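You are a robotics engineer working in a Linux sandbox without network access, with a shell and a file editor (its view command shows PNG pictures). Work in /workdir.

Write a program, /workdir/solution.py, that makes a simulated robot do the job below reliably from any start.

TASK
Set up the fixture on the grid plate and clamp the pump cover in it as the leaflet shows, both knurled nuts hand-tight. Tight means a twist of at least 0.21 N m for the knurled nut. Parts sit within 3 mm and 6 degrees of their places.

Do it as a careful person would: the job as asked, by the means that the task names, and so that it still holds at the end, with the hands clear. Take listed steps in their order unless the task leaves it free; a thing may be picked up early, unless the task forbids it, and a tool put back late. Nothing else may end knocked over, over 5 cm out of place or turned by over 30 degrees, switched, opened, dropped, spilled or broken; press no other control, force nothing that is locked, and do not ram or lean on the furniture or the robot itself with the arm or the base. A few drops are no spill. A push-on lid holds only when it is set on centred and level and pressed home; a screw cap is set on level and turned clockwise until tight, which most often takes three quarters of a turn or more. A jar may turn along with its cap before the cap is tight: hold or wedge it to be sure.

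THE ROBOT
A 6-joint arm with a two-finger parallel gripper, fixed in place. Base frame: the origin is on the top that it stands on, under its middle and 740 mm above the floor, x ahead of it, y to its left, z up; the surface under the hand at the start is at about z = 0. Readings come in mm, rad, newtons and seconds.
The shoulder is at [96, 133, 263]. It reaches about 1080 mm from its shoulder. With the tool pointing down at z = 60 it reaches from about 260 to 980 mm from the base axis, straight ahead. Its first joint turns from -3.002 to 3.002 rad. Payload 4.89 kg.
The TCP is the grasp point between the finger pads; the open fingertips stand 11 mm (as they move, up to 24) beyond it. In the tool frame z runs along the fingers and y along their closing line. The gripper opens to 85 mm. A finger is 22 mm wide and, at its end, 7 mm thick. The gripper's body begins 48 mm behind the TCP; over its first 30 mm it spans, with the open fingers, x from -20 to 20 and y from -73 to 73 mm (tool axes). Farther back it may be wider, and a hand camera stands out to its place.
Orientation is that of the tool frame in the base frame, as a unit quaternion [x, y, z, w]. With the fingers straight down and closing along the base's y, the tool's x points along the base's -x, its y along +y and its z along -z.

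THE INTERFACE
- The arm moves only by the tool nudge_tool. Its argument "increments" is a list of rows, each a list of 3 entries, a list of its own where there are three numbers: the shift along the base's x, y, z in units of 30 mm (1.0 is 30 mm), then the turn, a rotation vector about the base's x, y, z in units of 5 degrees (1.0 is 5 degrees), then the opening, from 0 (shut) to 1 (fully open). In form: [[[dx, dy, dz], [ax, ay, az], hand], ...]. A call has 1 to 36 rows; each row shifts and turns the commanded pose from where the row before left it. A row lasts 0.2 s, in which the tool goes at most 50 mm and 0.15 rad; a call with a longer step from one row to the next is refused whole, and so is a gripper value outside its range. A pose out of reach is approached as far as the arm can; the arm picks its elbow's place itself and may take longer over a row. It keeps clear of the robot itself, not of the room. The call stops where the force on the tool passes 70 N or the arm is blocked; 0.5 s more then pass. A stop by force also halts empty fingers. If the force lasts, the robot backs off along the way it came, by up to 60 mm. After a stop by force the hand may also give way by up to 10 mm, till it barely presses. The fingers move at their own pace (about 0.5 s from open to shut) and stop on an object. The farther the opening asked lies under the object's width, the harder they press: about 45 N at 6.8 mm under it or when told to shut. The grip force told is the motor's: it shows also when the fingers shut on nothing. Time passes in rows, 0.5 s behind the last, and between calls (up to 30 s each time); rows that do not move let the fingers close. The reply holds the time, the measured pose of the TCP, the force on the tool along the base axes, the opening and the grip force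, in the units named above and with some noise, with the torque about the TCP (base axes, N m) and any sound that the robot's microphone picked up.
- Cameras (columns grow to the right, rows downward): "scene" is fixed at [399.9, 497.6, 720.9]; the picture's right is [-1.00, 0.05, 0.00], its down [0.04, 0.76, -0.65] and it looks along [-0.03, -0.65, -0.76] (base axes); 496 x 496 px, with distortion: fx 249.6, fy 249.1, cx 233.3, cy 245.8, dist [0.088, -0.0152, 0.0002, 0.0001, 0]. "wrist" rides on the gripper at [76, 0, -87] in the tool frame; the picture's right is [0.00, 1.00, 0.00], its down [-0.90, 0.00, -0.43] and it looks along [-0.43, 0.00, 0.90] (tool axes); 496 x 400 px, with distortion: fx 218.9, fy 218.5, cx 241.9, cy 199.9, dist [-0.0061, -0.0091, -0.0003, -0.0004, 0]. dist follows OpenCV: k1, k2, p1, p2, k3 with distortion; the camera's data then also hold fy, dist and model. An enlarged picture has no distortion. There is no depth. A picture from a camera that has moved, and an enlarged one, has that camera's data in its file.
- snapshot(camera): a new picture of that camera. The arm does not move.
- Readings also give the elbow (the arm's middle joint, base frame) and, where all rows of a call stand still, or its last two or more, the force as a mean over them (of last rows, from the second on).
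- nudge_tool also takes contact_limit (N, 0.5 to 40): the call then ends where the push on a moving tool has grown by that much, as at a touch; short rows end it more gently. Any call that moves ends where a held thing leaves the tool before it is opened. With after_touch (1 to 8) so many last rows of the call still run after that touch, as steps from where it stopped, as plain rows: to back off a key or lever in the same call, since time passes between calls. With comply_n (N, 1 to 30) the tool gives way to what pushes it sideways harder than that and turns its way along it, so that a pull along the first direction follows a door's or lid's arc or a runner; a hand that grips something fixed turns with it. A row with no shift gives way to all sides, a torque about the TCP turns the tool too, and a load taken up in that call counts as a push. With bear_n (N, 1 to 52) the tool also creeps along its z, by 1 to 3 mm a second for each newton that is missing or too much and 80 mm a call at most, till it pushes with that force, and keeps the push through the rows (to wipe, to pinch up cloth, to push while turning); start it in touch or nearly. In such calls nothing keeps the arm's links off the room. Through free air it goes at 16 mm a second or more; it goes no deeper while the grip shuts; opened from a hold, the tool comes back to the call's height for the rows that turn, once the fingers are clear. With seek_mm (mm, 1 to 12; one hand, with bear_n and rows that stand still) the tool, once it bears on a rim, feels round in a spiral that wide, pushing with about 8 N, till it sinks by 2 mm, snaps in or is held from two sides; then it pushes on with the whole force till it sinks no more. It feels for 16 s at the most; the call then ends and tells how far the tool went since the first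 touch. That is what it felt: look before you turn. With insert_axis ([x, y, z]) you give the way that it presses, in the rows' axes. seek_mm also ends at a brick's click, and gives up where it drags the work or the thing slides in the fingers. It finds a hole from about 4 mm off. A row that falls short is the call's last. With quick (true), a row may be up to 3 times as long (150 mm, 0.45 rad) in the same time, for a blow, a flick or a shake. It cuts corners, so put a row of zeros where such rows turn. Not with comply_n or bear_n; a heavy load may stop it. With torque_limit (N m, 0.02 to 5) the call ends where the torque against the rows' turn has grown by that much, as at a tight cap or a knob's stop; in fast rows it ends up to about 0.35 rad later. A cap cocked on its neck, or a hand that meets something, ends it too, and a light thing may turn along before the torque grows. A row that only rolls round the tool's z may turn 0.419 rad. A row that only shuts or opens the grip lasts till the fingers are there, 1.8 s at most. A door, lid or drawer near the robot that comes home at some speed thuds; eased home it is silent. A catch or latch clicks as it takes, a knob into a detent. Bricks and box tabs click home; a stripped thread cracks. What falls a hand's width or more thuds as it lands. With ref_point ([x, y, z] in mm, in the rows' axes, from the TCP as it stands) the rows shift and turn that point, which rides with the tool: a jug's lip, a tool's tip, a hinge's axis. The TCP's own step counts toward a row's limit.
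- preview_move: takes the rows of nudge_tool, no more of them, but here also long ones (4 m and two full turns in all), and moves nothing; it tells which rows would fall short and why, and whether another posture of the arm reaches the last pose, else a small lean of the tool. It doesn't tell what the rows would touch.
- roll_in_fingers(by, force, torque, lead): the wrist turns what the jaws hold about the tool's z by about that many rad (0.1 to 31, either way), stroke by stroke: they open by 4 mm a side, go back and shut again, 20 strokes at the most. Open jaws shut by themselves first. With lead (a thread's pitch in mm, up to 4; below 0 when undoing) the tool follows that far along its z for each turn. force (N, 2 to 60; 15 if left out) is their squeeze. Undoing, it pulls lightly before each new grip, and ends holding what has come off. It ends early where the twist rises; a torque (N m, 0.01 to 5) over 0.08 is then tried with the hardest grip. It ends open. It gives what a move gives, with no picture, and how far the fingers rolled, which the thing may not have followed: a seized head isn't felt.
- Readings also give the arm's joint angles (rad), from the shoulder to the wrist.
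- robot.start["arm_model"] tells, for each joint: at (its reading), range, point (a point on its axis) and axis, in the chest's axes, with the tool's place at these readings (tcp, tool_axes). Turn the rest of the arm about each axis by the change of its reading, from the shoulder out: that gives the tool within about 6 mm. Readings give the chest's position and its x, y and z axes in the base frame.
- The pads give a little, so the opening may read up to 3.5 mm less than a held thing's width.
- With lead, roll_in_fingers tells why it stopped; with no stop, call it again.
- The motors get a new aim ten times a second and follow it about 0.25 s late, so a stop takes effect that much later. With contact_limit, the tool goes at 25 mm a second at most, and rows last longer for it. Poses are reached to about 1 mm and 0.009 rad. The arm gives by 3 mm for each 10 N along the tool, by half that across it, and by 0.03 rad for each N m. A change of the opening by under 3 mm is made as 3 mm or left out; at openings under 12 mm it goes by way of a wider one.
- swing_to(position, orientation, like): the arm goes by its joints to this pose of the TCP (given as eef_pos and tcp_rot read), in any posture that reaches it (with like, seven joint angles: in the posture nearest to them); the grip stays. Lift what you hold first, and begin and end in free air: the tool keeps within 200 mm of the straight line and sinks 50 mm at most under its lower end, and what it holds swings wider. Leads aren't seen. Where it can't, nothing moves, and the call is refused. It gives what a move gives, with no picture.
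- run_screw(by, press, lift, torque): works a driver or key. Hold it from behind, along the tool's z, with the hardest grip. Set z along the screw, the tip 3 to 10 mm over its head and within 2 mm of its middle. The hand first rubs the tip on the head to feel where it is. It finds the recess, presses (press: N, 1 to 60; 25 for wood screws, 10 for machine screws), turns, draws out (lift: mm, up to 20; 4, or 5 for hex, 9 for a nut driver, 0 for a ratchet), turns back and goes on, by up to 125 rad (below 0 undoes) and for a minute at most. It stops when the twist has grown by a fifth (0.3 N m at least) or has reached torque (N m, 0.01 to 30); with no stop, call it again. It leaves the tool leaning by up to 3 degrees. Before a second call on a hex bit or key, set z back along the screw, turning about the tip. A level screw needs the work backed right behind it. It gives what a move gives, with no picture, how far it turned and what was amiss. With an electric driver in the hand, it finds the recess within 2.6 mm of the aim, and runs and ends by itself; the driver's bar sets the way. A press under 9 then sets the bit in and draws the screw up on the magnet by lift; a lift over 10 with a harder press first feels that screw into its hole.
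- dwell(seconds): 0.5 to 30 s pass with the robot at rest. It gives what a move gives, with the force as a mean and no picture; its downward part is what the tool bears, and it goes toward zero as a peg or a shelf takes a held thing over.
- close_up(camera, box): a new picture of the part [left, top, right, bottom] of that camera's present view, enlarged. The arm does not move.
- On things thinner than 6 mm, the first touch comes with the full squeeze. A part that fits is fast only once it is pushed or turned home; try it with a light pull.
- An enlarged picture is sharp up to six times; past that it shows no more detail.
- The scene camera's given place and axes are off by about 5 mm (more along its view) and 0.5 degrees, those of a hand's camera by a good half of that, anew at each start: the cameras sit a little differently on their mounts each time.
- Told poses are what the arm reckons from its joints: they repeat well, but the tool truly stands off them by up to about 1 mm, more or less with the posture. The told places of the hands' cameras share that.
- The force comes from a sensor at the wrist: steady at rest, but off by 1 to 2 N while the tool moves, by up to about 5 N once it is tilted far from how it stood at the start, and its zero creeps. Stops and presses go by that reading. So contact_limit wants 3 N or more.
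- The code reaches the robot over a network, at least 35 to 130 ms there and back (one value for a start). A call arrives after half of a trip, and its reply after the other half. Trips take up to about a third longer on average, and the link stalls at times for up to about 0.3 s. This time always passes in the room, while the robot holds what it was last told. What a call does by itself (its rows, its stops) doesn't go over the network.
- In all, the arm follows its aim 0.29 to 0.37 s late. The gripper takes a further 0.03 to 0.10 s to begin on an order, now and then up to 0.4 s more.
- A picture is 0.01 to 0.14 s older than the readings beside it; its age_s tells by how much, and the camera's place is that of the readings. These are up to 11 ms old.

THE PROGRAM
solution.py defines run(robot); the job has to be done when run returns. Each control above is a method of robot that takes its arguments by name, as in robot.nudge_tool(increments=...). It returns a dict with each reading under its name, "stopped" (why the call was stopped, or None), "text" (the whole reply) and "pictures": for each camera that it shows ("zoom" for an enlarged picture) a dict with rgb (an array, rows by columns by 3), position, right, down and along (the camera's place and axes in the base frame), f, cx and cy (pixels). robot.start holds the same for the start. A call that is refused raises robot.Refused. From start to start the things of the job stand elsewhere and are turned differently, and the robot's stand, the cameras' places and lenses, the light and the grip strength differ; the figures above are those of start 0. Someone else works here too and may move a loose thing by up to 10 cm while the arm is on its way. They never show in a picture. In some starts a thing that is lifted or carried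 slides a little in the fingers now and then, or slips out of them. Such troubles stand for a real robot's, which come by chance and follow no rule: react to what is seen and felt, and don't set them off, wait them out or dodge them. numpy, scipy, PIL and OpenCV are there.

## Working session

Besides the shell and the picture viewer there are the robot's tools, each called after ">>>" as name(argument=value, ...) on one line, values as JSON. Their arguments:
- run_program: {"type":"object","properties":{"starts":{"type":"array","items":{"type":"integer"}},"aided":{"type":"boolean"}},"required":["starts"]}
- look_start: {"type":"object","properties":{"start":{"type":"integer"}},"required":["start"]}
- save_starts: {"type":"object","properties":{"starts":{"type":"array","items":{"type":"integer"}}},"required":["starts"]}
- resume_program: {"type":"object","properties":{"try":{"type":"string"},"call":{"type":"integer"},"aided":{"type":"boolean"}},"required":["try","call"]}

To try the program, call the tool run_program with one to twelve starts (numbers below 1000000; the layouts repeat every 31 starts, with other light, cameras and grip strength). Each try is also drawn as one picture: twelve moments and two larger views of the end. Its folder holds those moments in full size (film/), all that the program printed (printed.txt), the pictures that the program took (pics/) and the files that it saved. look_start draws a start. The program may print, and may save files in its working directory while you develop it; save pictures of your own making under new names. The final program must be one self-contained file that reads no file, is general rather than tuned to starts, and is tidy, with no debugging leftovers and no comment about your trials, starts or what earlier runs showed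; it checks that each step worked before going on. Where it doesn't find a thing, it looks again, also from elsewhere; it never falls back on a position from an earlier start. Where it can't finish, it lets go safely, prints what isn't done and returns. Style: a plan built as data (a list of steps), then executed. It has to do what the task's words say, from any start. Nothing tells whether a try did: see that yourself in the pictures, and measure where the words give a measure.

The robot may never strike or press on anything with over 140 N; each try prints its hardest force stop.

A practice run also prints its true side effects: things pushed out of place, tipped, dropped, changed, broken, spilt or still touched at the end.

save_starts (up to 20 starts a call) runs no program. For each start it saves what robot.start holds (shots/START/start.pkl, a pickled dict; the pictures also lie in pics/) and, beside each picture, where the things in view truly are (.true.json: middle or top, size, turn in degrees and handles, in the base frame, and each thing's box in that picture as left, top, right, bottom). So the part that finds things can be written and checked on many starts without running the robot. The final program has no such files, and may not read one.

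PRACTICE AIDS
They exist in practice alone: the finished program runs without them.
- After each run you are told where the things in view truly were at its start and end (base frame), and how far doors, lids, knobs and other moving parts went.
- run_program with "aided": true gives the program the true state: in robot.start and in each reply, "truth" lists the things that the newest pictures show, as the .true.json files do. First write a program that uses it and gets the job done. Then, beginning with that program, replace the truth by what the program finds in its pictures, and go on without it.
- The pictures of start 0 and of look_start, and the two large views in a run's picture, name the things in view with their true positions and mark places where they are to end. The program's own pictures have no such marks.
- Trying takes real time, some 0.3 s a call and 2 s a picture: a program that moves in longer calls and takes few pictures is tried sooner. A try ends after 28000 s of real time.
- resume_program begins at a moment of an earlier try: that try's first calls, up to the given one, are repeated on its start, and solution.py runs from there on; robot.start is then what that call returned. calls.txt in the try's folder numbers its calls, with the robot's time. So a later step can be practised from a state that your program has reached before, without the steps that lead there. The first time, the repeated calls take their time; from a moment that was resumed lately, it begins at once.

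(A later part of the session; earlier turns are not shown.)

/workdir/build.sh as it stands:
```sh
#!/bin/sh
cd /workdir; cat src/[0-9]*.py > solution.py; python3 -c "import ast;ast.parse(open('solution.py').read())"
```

```bash
cd /workdir; cat > solution.py <<'E'
import numpy as np
from scipy.spatial.transform import Rotation as R
np.set_printoptions(precision=1, suppress=True, linewidth=200)
Z = [0, 0, 0]
def run(robot):
    rng = np.random.default_rng(0)
    cmd = np.array(robot.start['eef_pos'], float); r0 = R.from_quat(robot.start['tcp_rot'])
    def go(d, n, wait=0, **k):
        nonlocal cmd
        cmd = cmd + d
        s = robot.nudge_tool(increments=[[(np.array(d) / n / 30).tolist(), Z, 1]] * n + [[Z, Z, 1]] * wait, **k)
        return np.r_[s['eef_pos'] - cmd, np.degrees(np.linalg.norm((R.from_quat(s['tcp_rot']) * r0.inv()).as_rotvec()))]
    for k in range(7):
        p = np.r_[580, -100, 150] + rng.uniform(-70, 70, 3) * (1, 1, 0)
        out = [go(p - cmd, 12), go([0, 0, -30], 2), go([0, 0, 0], 2), go(np.r_[rng.uniform(-1, 1, 2), -7], 1), go([0, 0, 0], 2), go([0, 0, -5], 3, contact_limit=8), go([0, 0, -10], 5, contact_limit=8), go([0, 0, 0], 5)]
        print(*out)
E
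```

```text
(no output)
```

>>> run_program(starts=[0], aided=true)

```text
start 0: the program ran to its end; ended at 84 s after 56 calls; force stops 0; side effects: none; picture: runs/019_start0/film.png
truly, at the start (base frame, mm): rest pad middle [605.0, -327.0, 14.0], turned 53.0 degrees; rest pad middle [527.0, -219.0, 14.0], turned 16.0 degrees; locating pin middle [468.0, -199.0, 20.0], turned 53.0 degrees; locating pin middle [781.0, 5.0, 20.0], turned 83.0 degrees; heel post middle [635.0, -241.0, 26.0], turned -96.0 degrees; heel post middle [648.0, 26.0, 26.0], turned 81.0 degrees; datum ball middle [693.0, 152.0, 25.0], turned 22.0 degrees; pump cover middle [323.0, 68.0, 17.0], turned -100.0 degrees; clamp strap middle [609.0, 223.0, 6.0], turned -21.0 degrees; thick washer middle [753.0, -74.0, 17.0], turned 135.0 degrees; clamp strap middle [441.0, 151.0, 6.0], turned 111.0 degrees; thick washer middle [718.0, -39.0, 17.0], turned 135.0 degrees; knurled nut middle [758.0, -134.0, 9.0], turned 139.0 degrees; knurled nut middle [500.0, -143.0, 9.0], turned 46.0 degrees
truly, at the end (base frame, mm): rest pad middle [605.0, -327.0, 14.0], turned 53.0 degrees; rest pad middle [527.0, -219.0, 14.0], turned 16.0 degrees; locating pin middle [468.0, -199.0, 20.0], turned 53.0 degrees; locating pin middle [781.0, 5.0, 20.0], turned 83.0 degrees; heel post middle [635.0, -241.0, 26.0], turned -96.0 degrees; heel post middle [648.0, 26.0, 26.0], turned 81.0 degrees; datum ball middle [693.0, 152.0, 25.0], turned 22.0 degrees; pump cover middle [323.0, 68.0, 17.0], turned -100.0 degrees; clamp strap middle [609.0, 223.0, 6.0], turned -21.0 degrees; thick washer middle [753.0, -74.0, 17.0], turned 135.0 degrees; clamp strap middle [441.0, 151.0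, 6.0], turned 111.0 degrees; thick washer middle [718.0, -39.0, 17.0], turned 135.0 degrees; knurled nut middle [758.0, -134.0, 9.0], turned 139.0 degrees; knurled nut middle [500.0, -143.0, 9.0], turned 46.0 degrees; leaflet middle [374.0, -304.0, 133.0], turned 140.0 degrees
[ 0.3 -0.6  0.1  0.1] [ 0.5 -0.6  0.   0. ] [ 0.3 -0.5 -0.1  0. ] [ 0.2 -0.3 -0.8  0. ] [ 0.3 -0.3 -0.6  0. ] [ 0.3 -0.1 -0.4  0. ] [ 0.3 -0.1 -1.1  0. ] [ 0.3 -0.1 -1.   0. ]
[ 0.3 -0.2 -0.7  0. ] [ 0.6 -0.5 -0.5  0. ] [ 0.4 -0.5 -0.6  0. ] [ 0.3 -0.2 -1.1  0. ] [ 0.3 -0.3 -1.1  0. ] [ 0.5 -0.2 -0.9  0. ] [ 0.3 -0.3 -0.6  0. ] [ 0.3 -0.3 -0.6  0. ]
[ 0.4 -0.1 -1.2  0. ] [ 0.5 -0.3 -1.4  0. ] [ 0.6 -0.3 -1.4  0. ] [ 0.7  0.3 -1.8  0. ] [ 0.6  0.3 -1.7  0. ] [ 0.7  0.3 -1.6  0. ] [ 0.7  0.3 -1.6  0. ] [ 0.7  0.2 -1.5  0. ]
[ 0.4 -0.  -2.1  0. ] [ 0.6  0.1 -1.9  0. ] [ 0.5  0.1 -1.8  0. ] [ 0.1  0.  -1.9  0. ] [ 0.1  0.1 -2.   0. ] [ 0.   0.2 -2.3  0. ] [ 1.1  0.3 -1.7  0. ] [ 1.1  0.3 -1.7  0. ]
[ 0.2 -0.5 -2.4  0.1] [ 0.4  0.3 -2.3  0. ] [ 0.4  0.2 -2.2  0. ] [ 0.2 -0.2 -2.6  0. ] [ 0.2 -0.2 -2.5  0. ] [ 0.2 -0.1 -2.4  0. ] [ 0.  -0.1 -2.8  0. ] [ 0.  -0.1 -2.6  0. ]
[-0.4  0.5 -2.7  0. ] [-0.1  0.3 -3.1  0. ] [-0.1  0.3 -3.   0. ] [ 0.2  0.2 -2.6  0. ] [ 0.4  0.1 -2.6  0. ] [ 0.6  0.1 -2.8  0. ] [ 0.3  0.1 -2.7  0. ] [ 0.2  0.1 -2.7  0. ]
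[-0.2  0.6 -3.   0. ] [-0.2  0.8 -3.4  0. ] [-0.2  0.8 -3.3  0. ] [-0.4  0.7 -3.4  0. ] [-0.4  0.7 -3.5  0. ] [-0.3  0.5 -3.3  0. ] [-0.4  0.6 -3.3  0. ] [-0.4  0.7 -3.3  0. ]
```

```bash
cd /workdir && sh build.sh && wc -l src/*.py && cat src/00_head.py src/05_debug.py src/10_geom.py src/20_things.py
```

```text
   54 src/00_head.py
   19 src/05_debug.py
  201 src/10_geom.py
  102 src/20_things.py
  170 src/30_arm.py
  423 src/40_eye.py
  110 src/45_cell.py
  156 src/48_room.py
  529 src/50_job.py
 1764 total
"""Set up the pump cover fixture on the grid plate and clamp the cover in it.

Lengths are in mm and angles in rad. A pose is a 4 x 4 matrix. The plate's frame has its
origin in the middle of its top face, x to the right and y to the back as the leaflet draws
it (the labelled side is the front). A part's frame has its origin under its middle, z up.
"""
from collections import Counter, namedtuple
from contextlib import suppress
from functools import cached_property
from itertools import islice, product
from operator import itemgetter

import cv2
import numpy as np
from scipy.ndimage import map_coordinates
from scipy.optimize import least_squares
from scipy.spatial import KDTree
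from scipy.spatial.transform import Rotation

UP = np.array([0.0, 0.0, 1.0])
DEG = np.pi / 180
first = itemgetter(0)

# ---------------------------------------------------------------- the plan

Step = namedtuple("Step", "action kind seat yaw")

PLAN = [
    Step("fit", "rest pad", (-40, 40, -14), 0),
    Step("fit", "rest pad", (40, -40, -14), 0),
    Step("fit", "locating pin", (40, 40, -14), 0),
    Step("fit", "locating pin", (-40, -40, -14), 0),
    Step("fit", "pump cover", (0, 0, 14), 0),
    Step("fit", "heel post", (-120, 0, -14), 0),
    Step("fit", "heel post", (120, 0, -14), 0),
    Step("fit", "clamp strap", (-86, 0, 28), 0),
    Step("fit", "clamp strap", (86, 0, 28), np.pi),
    Step("fit", "thick washer", (-80, 0, 40), 0),
    Step("fit", "thick washer", (80, 0, 40), 0),
    Step("screw", "knurled nut", (-80, 0, 46), 0),
    Step("screw", "knurled nut", (80, 0, 46), 0),
    Step("fit", "datum ball", (120, -40, -14), 0),
]


TIGHT = 0.35  # N m, the twist to which the nuts are turned
ATTEMPTS = 45  # at all steps together
TIME_ALLOWED = 3000  # s


class Trouble(Exception):
    """A move or a check went wrong; the step can be tried again."""


DEBUG = True
import pickle as _pk
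_count = [0]
def keep_view(view, reply):
    view.index = _count[0]; _count[0] += 1
    view.eye.truth = reply.get("truth")
    _pk.dump(dict(pic=reply["pictures"]["zoom"], mount=view.eye.mount, opening=view.opening, truth=reply.get("truth"), corr=view.eye.correction, time=view.eye.arm.state["time"]), open("view%03d.pkl" % view.index, "wb"))
def log(*a):
    with open("log.txt", "a") as f:
        print(*[np.round(np.float64(x), 2).tolist() if isinstance(x, (np.ndarray, float, np.floating)) else x for x in a], file=f)
say = log
def pp(T):
    return np.r_[T[:3, 3], np.degrees(rotvec(T))].round(2).tolist()
def tell(eye, thing):
    c = [t for t in getattr(eye, 'truth', None) or [] if t['name'] == thing.name]
    if c:
        t = min(c, key=lambda t: np.linalg.norm(thing.middle - t['centre']))
        say('    truth', t['centre'], t['yaw'], t['tilt'], 'err', thing.middle - t['centre'], 'tilt', tilt_of(thing.at) / DEG)

# ---------------------------------------------------------------- geometry

def pose(place=(0, 0, 0), turn=(0, 0, 0)):
    """The pose with that place and that rotation vector."""
    matrix = np.eye(4)
    matrix[:3, :3] = Rotation.from_rotvec(turn).as_matrix()
    matrix[:3, 3] = place
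    return matrix


def upright(place, yaw=0.0):
    return pose(place, yaw * UP)


def inverse(matrix):
    return np.linalg.inv(matrix)


def carry(matrix, points):
    """Points of a frame, in the frame that its pose is given in."""
    return np.asarray(points, float) @ matrix[:3, :3].T + matrix[:3, 3]


def shifted(matrix, by):
    return pose(by) @ matrix


def turned(matrix, turn, about):
    return pose(about, turn) @ pose(-np.asarray(about, float)) @ matrix


def rotvec(matrix):
    return Rotation.from_matrix(matrix[:3, :3]).as_rotvec()


def unit(vectors):
    return vectors / (np.linalg.norm(vectors, axis=-1, keepdims=True) + 1e-12)


def swing(start, end):
    """The rotation vector that takes one direction to another by the shortest way."""
    normal = np.cross(start, end)
    return unit(normal) * np.arctan2(np.linalg.norm(normal), np.dot(start, end))


def wrap(angle):
    return (angle + np.pi) % (2 * np.pi) - np.pi


def yaw_of(matrix):
    return np.arctan2(matrix[1, 0], matrix[0, 0])


def tilt_of(matrix):
    return np.arccos(np.clip(matrix[2, 2], -1, 1))


def tipped(place, yaw, tilt):
    """The pose whose z has tipped by that much towards yaw."""
    return upright(place, yaw) @ pose(turn=(0, tilt, 0))


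def hand_pose(place, yaw, lean=0.0):
    """Fingers down and the camera on the side away from yaw; a lean lifts the camera."""
    return tipped(place, yaw, np.pi + lean)


def lattice(*ranges):
    """All points whose coordinates are taken from these ranges."""
    return np.stack(np.meshgrid(*ranges, indexing="ij"), -1).reshape(-1, len(ranges)).astype(float)


def within(reach, step=1.0):
    """Numbers a step apart from -reach to reach, with 0 among them."""
    return step * np.arange(-int(reach / step), int(reach / step) + 1)


def apart(a, b):
    """How far points are apart, seen from above."""
    return np.linalg.norm(np.asarray(a)[..., :2] - np.asarray(b)[..., :2], axis=-1)


def ring(centre, radius, spacing=1.5):
    """Points and tangents (n x 2 x 3) of a level circle."""
    count = int(np.clip(2 * np.pi * radius / spacing, 16, 64))
    angle = np.linspace(0, 2 * np.pi, count, endpoint=False)
    out = np.c_[np.cos(angle), np.sin(angle), 0 * angle]
    return np.stack([np.asarray(centre) + radius * out, np.cross(UP, out)], 1)


def line(start, end, spacing=1.5):
    """Points and tangents (n x 2 x 3) of a straight edge."""
    start, way = np.asarray(start, float), np.subtract(end, start)
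    count = int(np.clip(np.linalg.norm(way) / spacing, 1, 40))
    points = start + np.outer((np.arange(count) + 0.5) / count, way)
    return np.stack([points, np.tile(unit(way), (count, 1))], 1)


def loop(corners):
    return np.concatenate([line(a, b) for a, b in zip(corners, np.roll(corners, -1, 0))])


def octagon(x, y, cut):
    return [(x, cut - y), (x, y - cut), (x - cut, y), (cut - x, y),
            (-x, y - cut), (-x, cut - y), (cut - x, -y), (x - cut, -y)]


class Shape:
    """A solid made of a turned profile, a flat convex slab and a ball, less its holes.

    profile: (radius, z) from the foot up; slab: (corners anticlockwise, bottom, top);
    holes: (x, y, radius, z of the mouth); ball: (radius, z).
    """

    def __init__(self, profile=None, slab=None, holes=(), ball=None, chamfer=0.8):
        self.profile = None if profile is None else np.array(profile, float)
        self.slab, self.holes, self.ball = slab, holes, ball
        creases = [ring((0, 0, z), r) for r, z in profile or ()]
        if slab:
            corners = np.array(slab[0], float)
            self.sides = unit(np.roll(corners, -1, 0) - corners) @ [[0, -1], [1, 0]]
            self.reach = (self.sides * corners).sum(1)
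            before = np.roll(self.sides, 1, 0)
            mitre = (self.sides + before) / (1 + (self.sides * before).sum(1))[:, None]
            for inset, z in ((0, slab[1]), (0, slab[2] - chamfer), (chamfer, slab[2])):
                creases.append(loop(np.c_[corners - inset * mitre, np.full(len(corners), z)]))
        for x, y, r, z in holes:
            creases += [ring((x, y, z - chamfer), r), ring((x, y, z), r + chamfer)]
        self.chamfer = chamfer
        self.creases = np.concatenate(creases)
        self.cloud = np.concatenate([self.creases[::2, 0], *self._skin()])
        low, high = self.cloud.min(0), self.cloud.max(0)
        self.box = np.array([[low * (1, 0, 1), high]])
        self.middle = (low + high) / 2 * UP
        inner = lattice(*np.linspace(low, high, 12)[1:-1].T)
        inner = inner[self.contains(inner, 1.2)]
        self.core = inner[np.linspace(0, len(inner) - 1, 40).astype(int)]

    def _skin(self):
        """Points on the faces between the creases."""
        if self.profile is not None:
            for z in np.arange(self.profile[0, 1] + 4, self.profile[-1, 1], 6):
                yield ring((0, 0, z), self._girth(z), 4)[:, 0]
        if self.slab:
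            corners, _, top = self.slab
            grid = lattice(*(within(reach, 5) for reach in np.max(corners, 0)), [top])
            yield grid[(grid[:, :2] @ self.sides.T <= self.reach).all(1)]
        if self.ball:
            radius, z = self.ball
            for angle in (-0.7, 0, 0.7, 1.5):
                yield ring((0, 0, z + radius * np.sin(angle)), radius * np.cos(angle), 4)[:, 0]

    def _girth(self, z):
        heights = self.profile[:, 1] + 1e-6 * np.arange(len(self.profile))
        return np.interp(z, heights, self.profile[:, 0], left=0, right=0)

    def contains(self, points, skin=0.05):
        xy, z = points[..., :2], points[..., 2]
        solid = np.zeros(z.shape, bool)
        if self.profile is not None:
            solid |= np.linalg.norm(xy, axis=-1) < self._girth(z) - skin
        if self.slab:
            inset = skin + np.maximum(0, z - self.slab[2] + self.chamfer)
            solid |= (((xy @ self.sides.T - self.reach).max(-1) < -inset)
                      & (z > self.slab[1]) & (z < self.slab[2]))
        if self.ball:
            solid |= np.linalg.norm(points - self.ball[1] * UP, axis=-1) < self.ball[0] - skin
        for x, y, r, mouth in self.holes:
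            flare = np.clip(z - mouth + self.chamfer, 0, self.chamfer)
            solid &= np.linalg.norm(xy - (x, y), axis=-1) > r + flare + skin
        return solid

    def _limbs(self, eye):
        """Where the round faces turn away from the eye."""
        if self.profile is not None:
            bearing, distance = np.arctan2(eye[1], eye[0]), np.hypot(*eye[:2]) + 1e-9
            for (r0, z0), (r1, z1) in zip(self.profile, self.profile[1:]):
                if z1 - z0 > 2:
                    cosine = (r0 + (r1 - r0) / (z1 - z0) * (eye[2] - z0)) / distance
                    for side in (-1, 1) if abs(cosine) < 0.9 else ():
                        angle = bearing + side * np.arccos(cosine)
                        out = np.array([np.cos(angle), np.sin(angle), 0])
                        yield line(r0 * out + z0 * UP, r1 * out + z1 * UP, 2)
        if self.ball:
            centre = self.ball[1] * UP
            facing = pose(turn=swing(UP, unit(eye - centre)))[:3, :3]
            yield ring((0, 0, 0), self.ball[0]) @ facing.T + [centre, (0, 0, 0)]

    def edges(self, eye):
        """Points and tangents of the edges that can be seen from eye."""
        edges = np.concatenate([self.creases, *self._limbs(eye)])
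        steps = np.geomspace(0.3, 60, 20)[:, None]
        rays = edges[:, :1] + unit(eye - edges[:, :1]) * steps
        return edges[~self.contains(rays).any(1)]

    def resting(self, at, spot):
        """The pose turned like at, with the shape's middle over spot and its underside on it."""
        lowest = carry(at, self.cloud)[:, 2].min()
        return shifted(at, spot - np.r_[carry(at, self.middle)[:2], lowest])


# ---------------------------------------------------------------- the things

PLATE_THICK = 22
STUD_TOP = 55
THREAD_PITCH = 1.25
STUDS = [(-80, 0, 0), (80, 0, 0)]
GRID = np.array([(x, y, 0) for x in range(-120, 121, 40) for y in (-40, 0, 40)
                 if (x, y, 0) not in STUDS], float)
GRID_RIMS = np.concatenate([ring(hole - depth * UP, radius) for hole in GRID
                            for radius, depth in ((6.2, 0.9), (7.1, 0))])
PLATE = Shape(slab=(octagon(145, 65, 4), -PLATE_THICK, 0))
PLATE_TABS = Shape(slab=(octagon(166, 12, 1), -PLATE_THICK, -10))
STUD = Shape([(7.5, 0), (7.5, 6), (4, 6), (4, STUD_TOP - 2), (3, STUD_TOP)])
PEG_SHOULDER = 14  # the washers wait on pegs
PEG = Shape([(7, 0), (7, PEG_SHOULDER), (3.2, PEG_SHOULDER), (3.2, 20)])
STRIP = Shape(slab=(octagon(54, 15, 1), 0, 5))  # it carries the two pegs
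LEAFLET_WIDTH = 420  # a tent card, with its origin in the middle of its front foot
LEAFLET = np.array([(x, y, z) for x in within(LEAFLET_WIDTH / 2, 15) for foot in (0, 193)
                    for y, z in np.linspace((foot, 0), (150, 265), 21)])

ROUND = np.arange(24) * 15 * DEG
LEANS = within(145, 5) * DEG

# A way to pinch a part, in its frame: the width there, the points midway between the
# fingers' contacts, and the turns that the tool may have.
Grip = namedtuple("Grip", "width contact turns")


def across(width, low, high, x=0, yaws=ROUND):
    """A grip on the sides, between two heights."""
    return Grip(width, lattice([x], [0], np.arange(low, high, 0.5) + 0.25),
                [hand_pose((0, 0, 0), yaw, lean) for yaw in yaws for lean in LEANS])


def endwise(length):
    """A grip on the two ends of a round part that has fallen over."""
    return Grip(length, lattice(within(2, 0.5), [0], [length / 2]),
                [upright((0, 0, 0), yaw) @ pose(turn=(side * np.pi / 2, 0, 0))
                 for yaw in ROUND for side in (1, -1)])


# floor: the least height of the fingertips when it stands; entry: how far over its seat it
# meets the fixture; rests: the tilts at which it can lie, in degrees; repeat: the turn after
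# which it looks the same (0 for round parts); spare: grips that only serve to move it.
Kind = namedtuple("Kind", "shape colour floor entry rests repeat grips spare")

KINDS = {
    "rest pad": Kind(
        Shape([(4.5, 0), (5.5, 1.2), (5.5, 14), (10, 14), (10, 27), (9, 28)]),
        "grey", floor=16.5, entry=14, rests=(0, 90, 180, 72), repeat=0,
        grips=[across(20, 14, 27)], spare=[across(11, 1, 13), endwise(28)]),
    "locating pin": Kind(
        Shape([(4.7, 0), (5.9, 1.5), (5.9, 14), (10, 14), (10, 28), (5, 28), (5, 37), (3.3, 40)]),
        "brass", floor=16.5, entry=14, rests=(0, 90), repeat=0,
        grips=[across(20, 14, 28)], spare=[across(11.8, 1, 13), across(10, 29, 37), endwise(40)]),
    "heel post": Kind(
        Shape([(4.5, 0), (5.4, 1.2), (5.4, 14), (10, 14), (10, 42), (4, 42), (4, 48), (2.3, 51)]),
        "red", floor=17, entry=14, rests=(0, 90), repeat=0,
        grips=[across(20, 14, 42)], spare=[across(10.8, 1, 13), endwise(51)]),
    "datum ball": Kind(
        Shape([(4.9, 0), (5.9, 1.2), (5.9, 14), (9, 14), (9, 24), (3.9, 24), (3.9, 35)],
              ball=(8, 42)),
        "grey", floor=16, entry=14, rests=(0, 93), repeat=0,
        grips=[across(18, 14, 24)], spare=[across(11.8, 1, 13), across(16, 40, 44), endwise(50)]),
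    "pump cover": Kind(
        Shape([(21, 14), (21, 33), (20, 34)], (octagon(55, 55, 8), 0, 14),
              [(40, 40, 5.3, 14), (-40, -40, 5.3, 14), (40, -40, 3.2, 14), (-40, 40, 3.2, 14),
               (0, 0, 11, 34)]),
        "grey", floor=16.5, entry=12, rests=(0,), repeat=np.pi,
        grips=[across(42, 14, 33)], spare=[]),
    "clamp strap": Kind(
        Shape(slab=([(-46, -12), (32, -12), (46, -6), (46, 6), (32, 12), (-46, 12)], 0, 12),
              holes=[(6, 0, 4.7, 12), (-34, 0, 4.7, 12)]),
        "blue", floor=2.5, entry=STUD_TOP - 28, rests=(0,), repeat=2 * np.pi,
        grips=[across(24, 0, 12, x, (0, np.pi)) for x in (0, -16, 16, -32)], spare=[]),
    "thick washer": Kind(
        Shape([(11, 0), (11, 5.4), (10.4, 6)], holes=[(0, 0, 4.25, 6)], chamfer=0.6),
        "grey", floor=0.8, entry=STUD_TOP - 40, rests=(0, 90), repeat=0,
        grips=[across(22, 0, 6)], spare=[endwise(6)]),
    "knurled nut": Kind(
        Shape([(10, 0), (10, 6.2), (15.8, 6.2), (15.8, 17.2), (15.2, 18)], holes=[(0, 0, 4.25, 18)],
              chamfer=0.3),
        "grey", floor=4.5, entry=STUD_TOP - 46, rests=(0, 90, 180), repeat=0,
        grips=[across(31.5, 6, 17.5)], spare=[endwise(18)]),
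}


class Thing:
    """A part, where it was last seen."""

    def __init__(self, name, at):
        self.name, self.kind, self.shape, self.at = name, KINDS[name], KINDS[name].shape, at

    @property
    def middle(self):
        return carry(self.at, self.shape.middle)

    @property
    def cloud(self):
        return carry(self.at, self.shape.cloud)
```

```bash
cd /workdir && cat src/30_arm.py
```

```text
# ---------------------------------------------------------------- the arm

FULL_OPENING = 85.0


def fingertip(opening):
    """How far the fingertips stand beyond the TCP: they move on an arc."""
    return np.sqrt(57.15 ** 2 - (opening / 2 - 4.9) ** 2) - 32.6


def hand_boxes(opening):
    """Boxes (low, high) in the tool's frame round the +y half of the hand, fingers first."""
    tip, y = fingertip(opening), opening / 2
    return np.array([[(-11, y, tip - 6), (11, y + 9, tip)],
                     [(-11, y, tip - 38), (11, y + 17, tip - 6)],
                     [(-20, y, tip - 72), (20, y + 32, tip - 38)],
                     [(-20, 0, -100), (20, 70, -45)],
                     [(-45, 0, -200), (45, 45, -70)],
                     [(40, 0, -122), (100, 18, -80)],
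                     [(-66, 0, -122), (-38, 22, -72)]])


def hand_corners(opening):
    """The corners of the hand's boxes, those of the fingertips first."""
    return np.concatenate([lattice(*box.T) * (1, side, 1)
                           for box in hand_boxes(opening) for side in (1, -1)])


def box_gap(points, boxes):
    """The least distance of the points from the boxes and their mirror images in y."""
    folded = np.c_[points[:, 0], np.abs(points[:, 1]), points[:, 2]][:, None]
    out = np.maximum(boxes[:, 0] - folded, folded - boxes[:, 1])
    gaps = np.linalg.norm(np.maximum(out, 0), axis=-1) + np.minimum(out.max(-1), 0)
    return gaps.min(initial=np.inf)


def rod_gap(points, start, end, radius):
    way = end - start
    along = np.clip((points - start) @ way / (way @ way), 0, 1)
    return np.linalg.norm(points - start - np.outer(along, way), axis=1).min(initial=np.inf) - radius


Posture = namedtuple("Posture", "pan roll rods")


class Arm:
    """The robot's controls, and the geometry of its links."""

    def __init__(self, robot):
        self.robot, self.state = robot, robot.start
        self.grip = self.state["opening"]
        model = robot.start["arm_model"]
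        axes = np.array(robot.start["chest axes"])
        points = np.array(model["point"]) @ axes + robot.start["chest position"]
        tcp = np.array(model["tcp"]) @ axes + robot.start["chest position"]
        across, length = np.array(model["axis"][1]) @ axes, np.linalg.norm
        self.base = points[0]
        self.offsets = (points[[3, 5]] - self.base) @ across
        self.upper = length(np.cross(points[3] - points[1], across))
        self.fore = length(points[4] - points[3])
        self.reach = (tcp - points[5]) @ (np.array(model["axis"][6]) @ axes)
        self.wrist = abs((tcp - points[5]) @ (np.array(model["axis"][5]) @ axes))
        self.roll_limit = model["range"][6][1] - 0.05

    def call(self, control, **arguments):
        try:
            self.state = getattr(self.robot, control)(**arguments)
        except self.robot.Refused as refusal:
            raise Trouble(f"the robot refused: {refusal}") from refusal
        if DEBUG:
            s = self.state
            log('     ', control.replace('nudge_tool', '>'), {k: v for k, v in arguments.items() if k != 'increments'} or '', s['time'], s['eef_pos'], s['contact_force'], s['opening'], (s['stopped'] or '').split(';')[0], [l for l in s['text'].split('\n') if not l.startswith(('time','eef','tcp','contact_f','ft_t','opening','finger_f','joint','elbow','chest','stopped'))] or '')
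        return self.state

    @property
    def at(self):
        return pose(self.state["eef_pos"], Rotation.from_quat(self.state["tcp_rot"]).as_rotvec())

    @property
    def opening(self):
        return self.state["opening"]

    def posture(self, tool):
        """How the arm stands with the tool at that pose, or None if it can't."""
        knuckle = tool[:3, 3] - self.reach * tool[:3, 2]
        x, y, _ = knuckle - self.base
        if np.hypot(x, y) < self.offsets[1] + 60:
            return None
        pan = np.arctan2(y, x) - np.arcsin(self.offsets[1] / np.hypot(x, y))
        across = np.array([-np.sin(pan), np.cos(pan), 0])
        ahead = unit(np.cross(tool[:3, 2], across))
        wrist = knuckle - self.wrist * ahead
        fore_end = wrist - (self.offsets[1] - self.offsets[0]) * across
        shoulder = self.base + self.offsets[0] * across
        span = np.linalg.norm(fore_end - shoulder)
        if not 170 < span < self.upper + self.fore - 8:
            return None
        along = (span ** 2 + self.upper ** 2 - self.fore ** 2) / (2 * span)
        way = (fore_end - shoulder) / span
        elbow = shoulder + along * way + np.sqrt(self.upper ** 2 - along ** 2) * np.cross(way, across)
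        roll = np.arctan2(ahead @ tool[:3, 1], -ahead @ tool[:3, 0])
        rods = [(elbow, fore_end, 44), (fore_end - 22 * across, wrist, 46),
                (wrist - 20 * ahead, knuckle, 46),
                (knuckle - 20 * tool[:3, 2], knuckle + 100 * tool[:3, 2], 46)]
        return Posture(pan, roll, rods) if abs(roll) < self.roll_limit else None

    def path(self, goal, start=None, stride=40.0):
        """Poses on the straight way to goal, turning the way round that the wrist allows."""
        start = self.at if start is None else start
        leans = [swing(-UP, tool[:3, 2]) for tool in (start, goal)]
        yaws = [yaw_of(pose(turn=-lean) @ tool) + np.pi for lean, tool in zip(leans, (start, goal))]
        turn, before, after = wrap(yaws[1] - yaws[0]), self.posture(start), self.posture(goal)
        if after is None:
            raise Trouble("a pose is out of the arm's reach")
        if before is not None:
            allowed = wrap(after.pan - before.pan) - (after.roll - before.roll)
            turn = allowed + wrap(turn - allowed)
        way = goal[:3, 3] - start[:3, 3]
        angle = np.hypot(turn, np.linalg.norm(leans[1] - leans[0]))
        count = int(np.ceil(max(np.linalg.norm(way) / stride, angle / 0.13, 1)))
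        return [pose(start[:3, 3] + t * way, leans[0] + t * (leans[1] - leans[0]))
                @ hand_pose((0, 0, 0), yaws[0] + t * turn) for t in np.linspace(0, 1, count + 1)]

    def _row(self, start, end, count=1):
        """A row that goes one of count equal steps from one pose to another."""
        shift, turn = end[:3, 3] - start[:3, 3], rotvec(end @ inverse(start))
        return [(shift / count / 30).tolist(), (turn / count / (5 * DEG)).tolist(),
                float(np.clip(self.grip / FULL_OPENING, 0, 1))]

    def allows(self, poses):
        """Whether the arm can go through the poses without meeting the robot or its cameras."""
        poses = poses[::1 + len(poses) // 35] + poses[-1:]
        rows = [self._row(a, b) for a, b in zip([self.at] + poses, poses)]
        return "fall short" not in self.robot.preview_move(increments=rows)["text"]

    def follow(self, poses, opening=None, **guard):
        """Go through the poses, a row for each. Tells whether it got there without a touch."""
        self.grip = self.grip if opening is None else opening
        rows = []
        for a, b in zip([self.at] + poses, poses):
            count = 1 + int(max(np.linalg.norm((b - a)[:3, 3]) / 48,
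                                np.linalg.norm(rotvec(b @ inverse(a))) / 0.145))
            rows += count * [self._row(a, b, count)]
        for start in range(0, len(rows), 36):
            stopped = self.call("nudge_tool", increments=rows[start:start + 36], **guard)["stopped"]
            if stopped and not (guard and "as was asked" in stopped):
                raise Trouble(stopped)
            if stopped:
                return False
        if np.linalg.norm(self.at[:3, 3] - poses[-1][:3, 3]) > 8:
            raise Trouble("the arm fell short of its goal")
        return True

    def go(self, goal, opening=None, stride=40.0, **guard):
        """Go straight to goal. Tells whether it got there without a touch."""
        return self.follow(self.path(goal, stride=stride)[1:], opening, **guard)

    def aim(self, goal, tolerance):
        """A short move that is repeated while the joints' play leaves it off its goal."""
        for _ in range(3):
            off = inverse(goal) @ self.at
            if np.linalg.norm(off[:3, 3]) > tolerance or np.linalg.norm(rotvec(off)) > 0.015 * tolerance:
                self.go(goal, stride=20)

    def still(self, rows=1, opening=None, **guard):
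        """Rows that stand still, to work the fingers or to press."""
        self.grip = self.grip if opening is None else opening
        return self.call("nudge_tool", increments=[self._row(self.at, self.at)] * rows, **guard)
```

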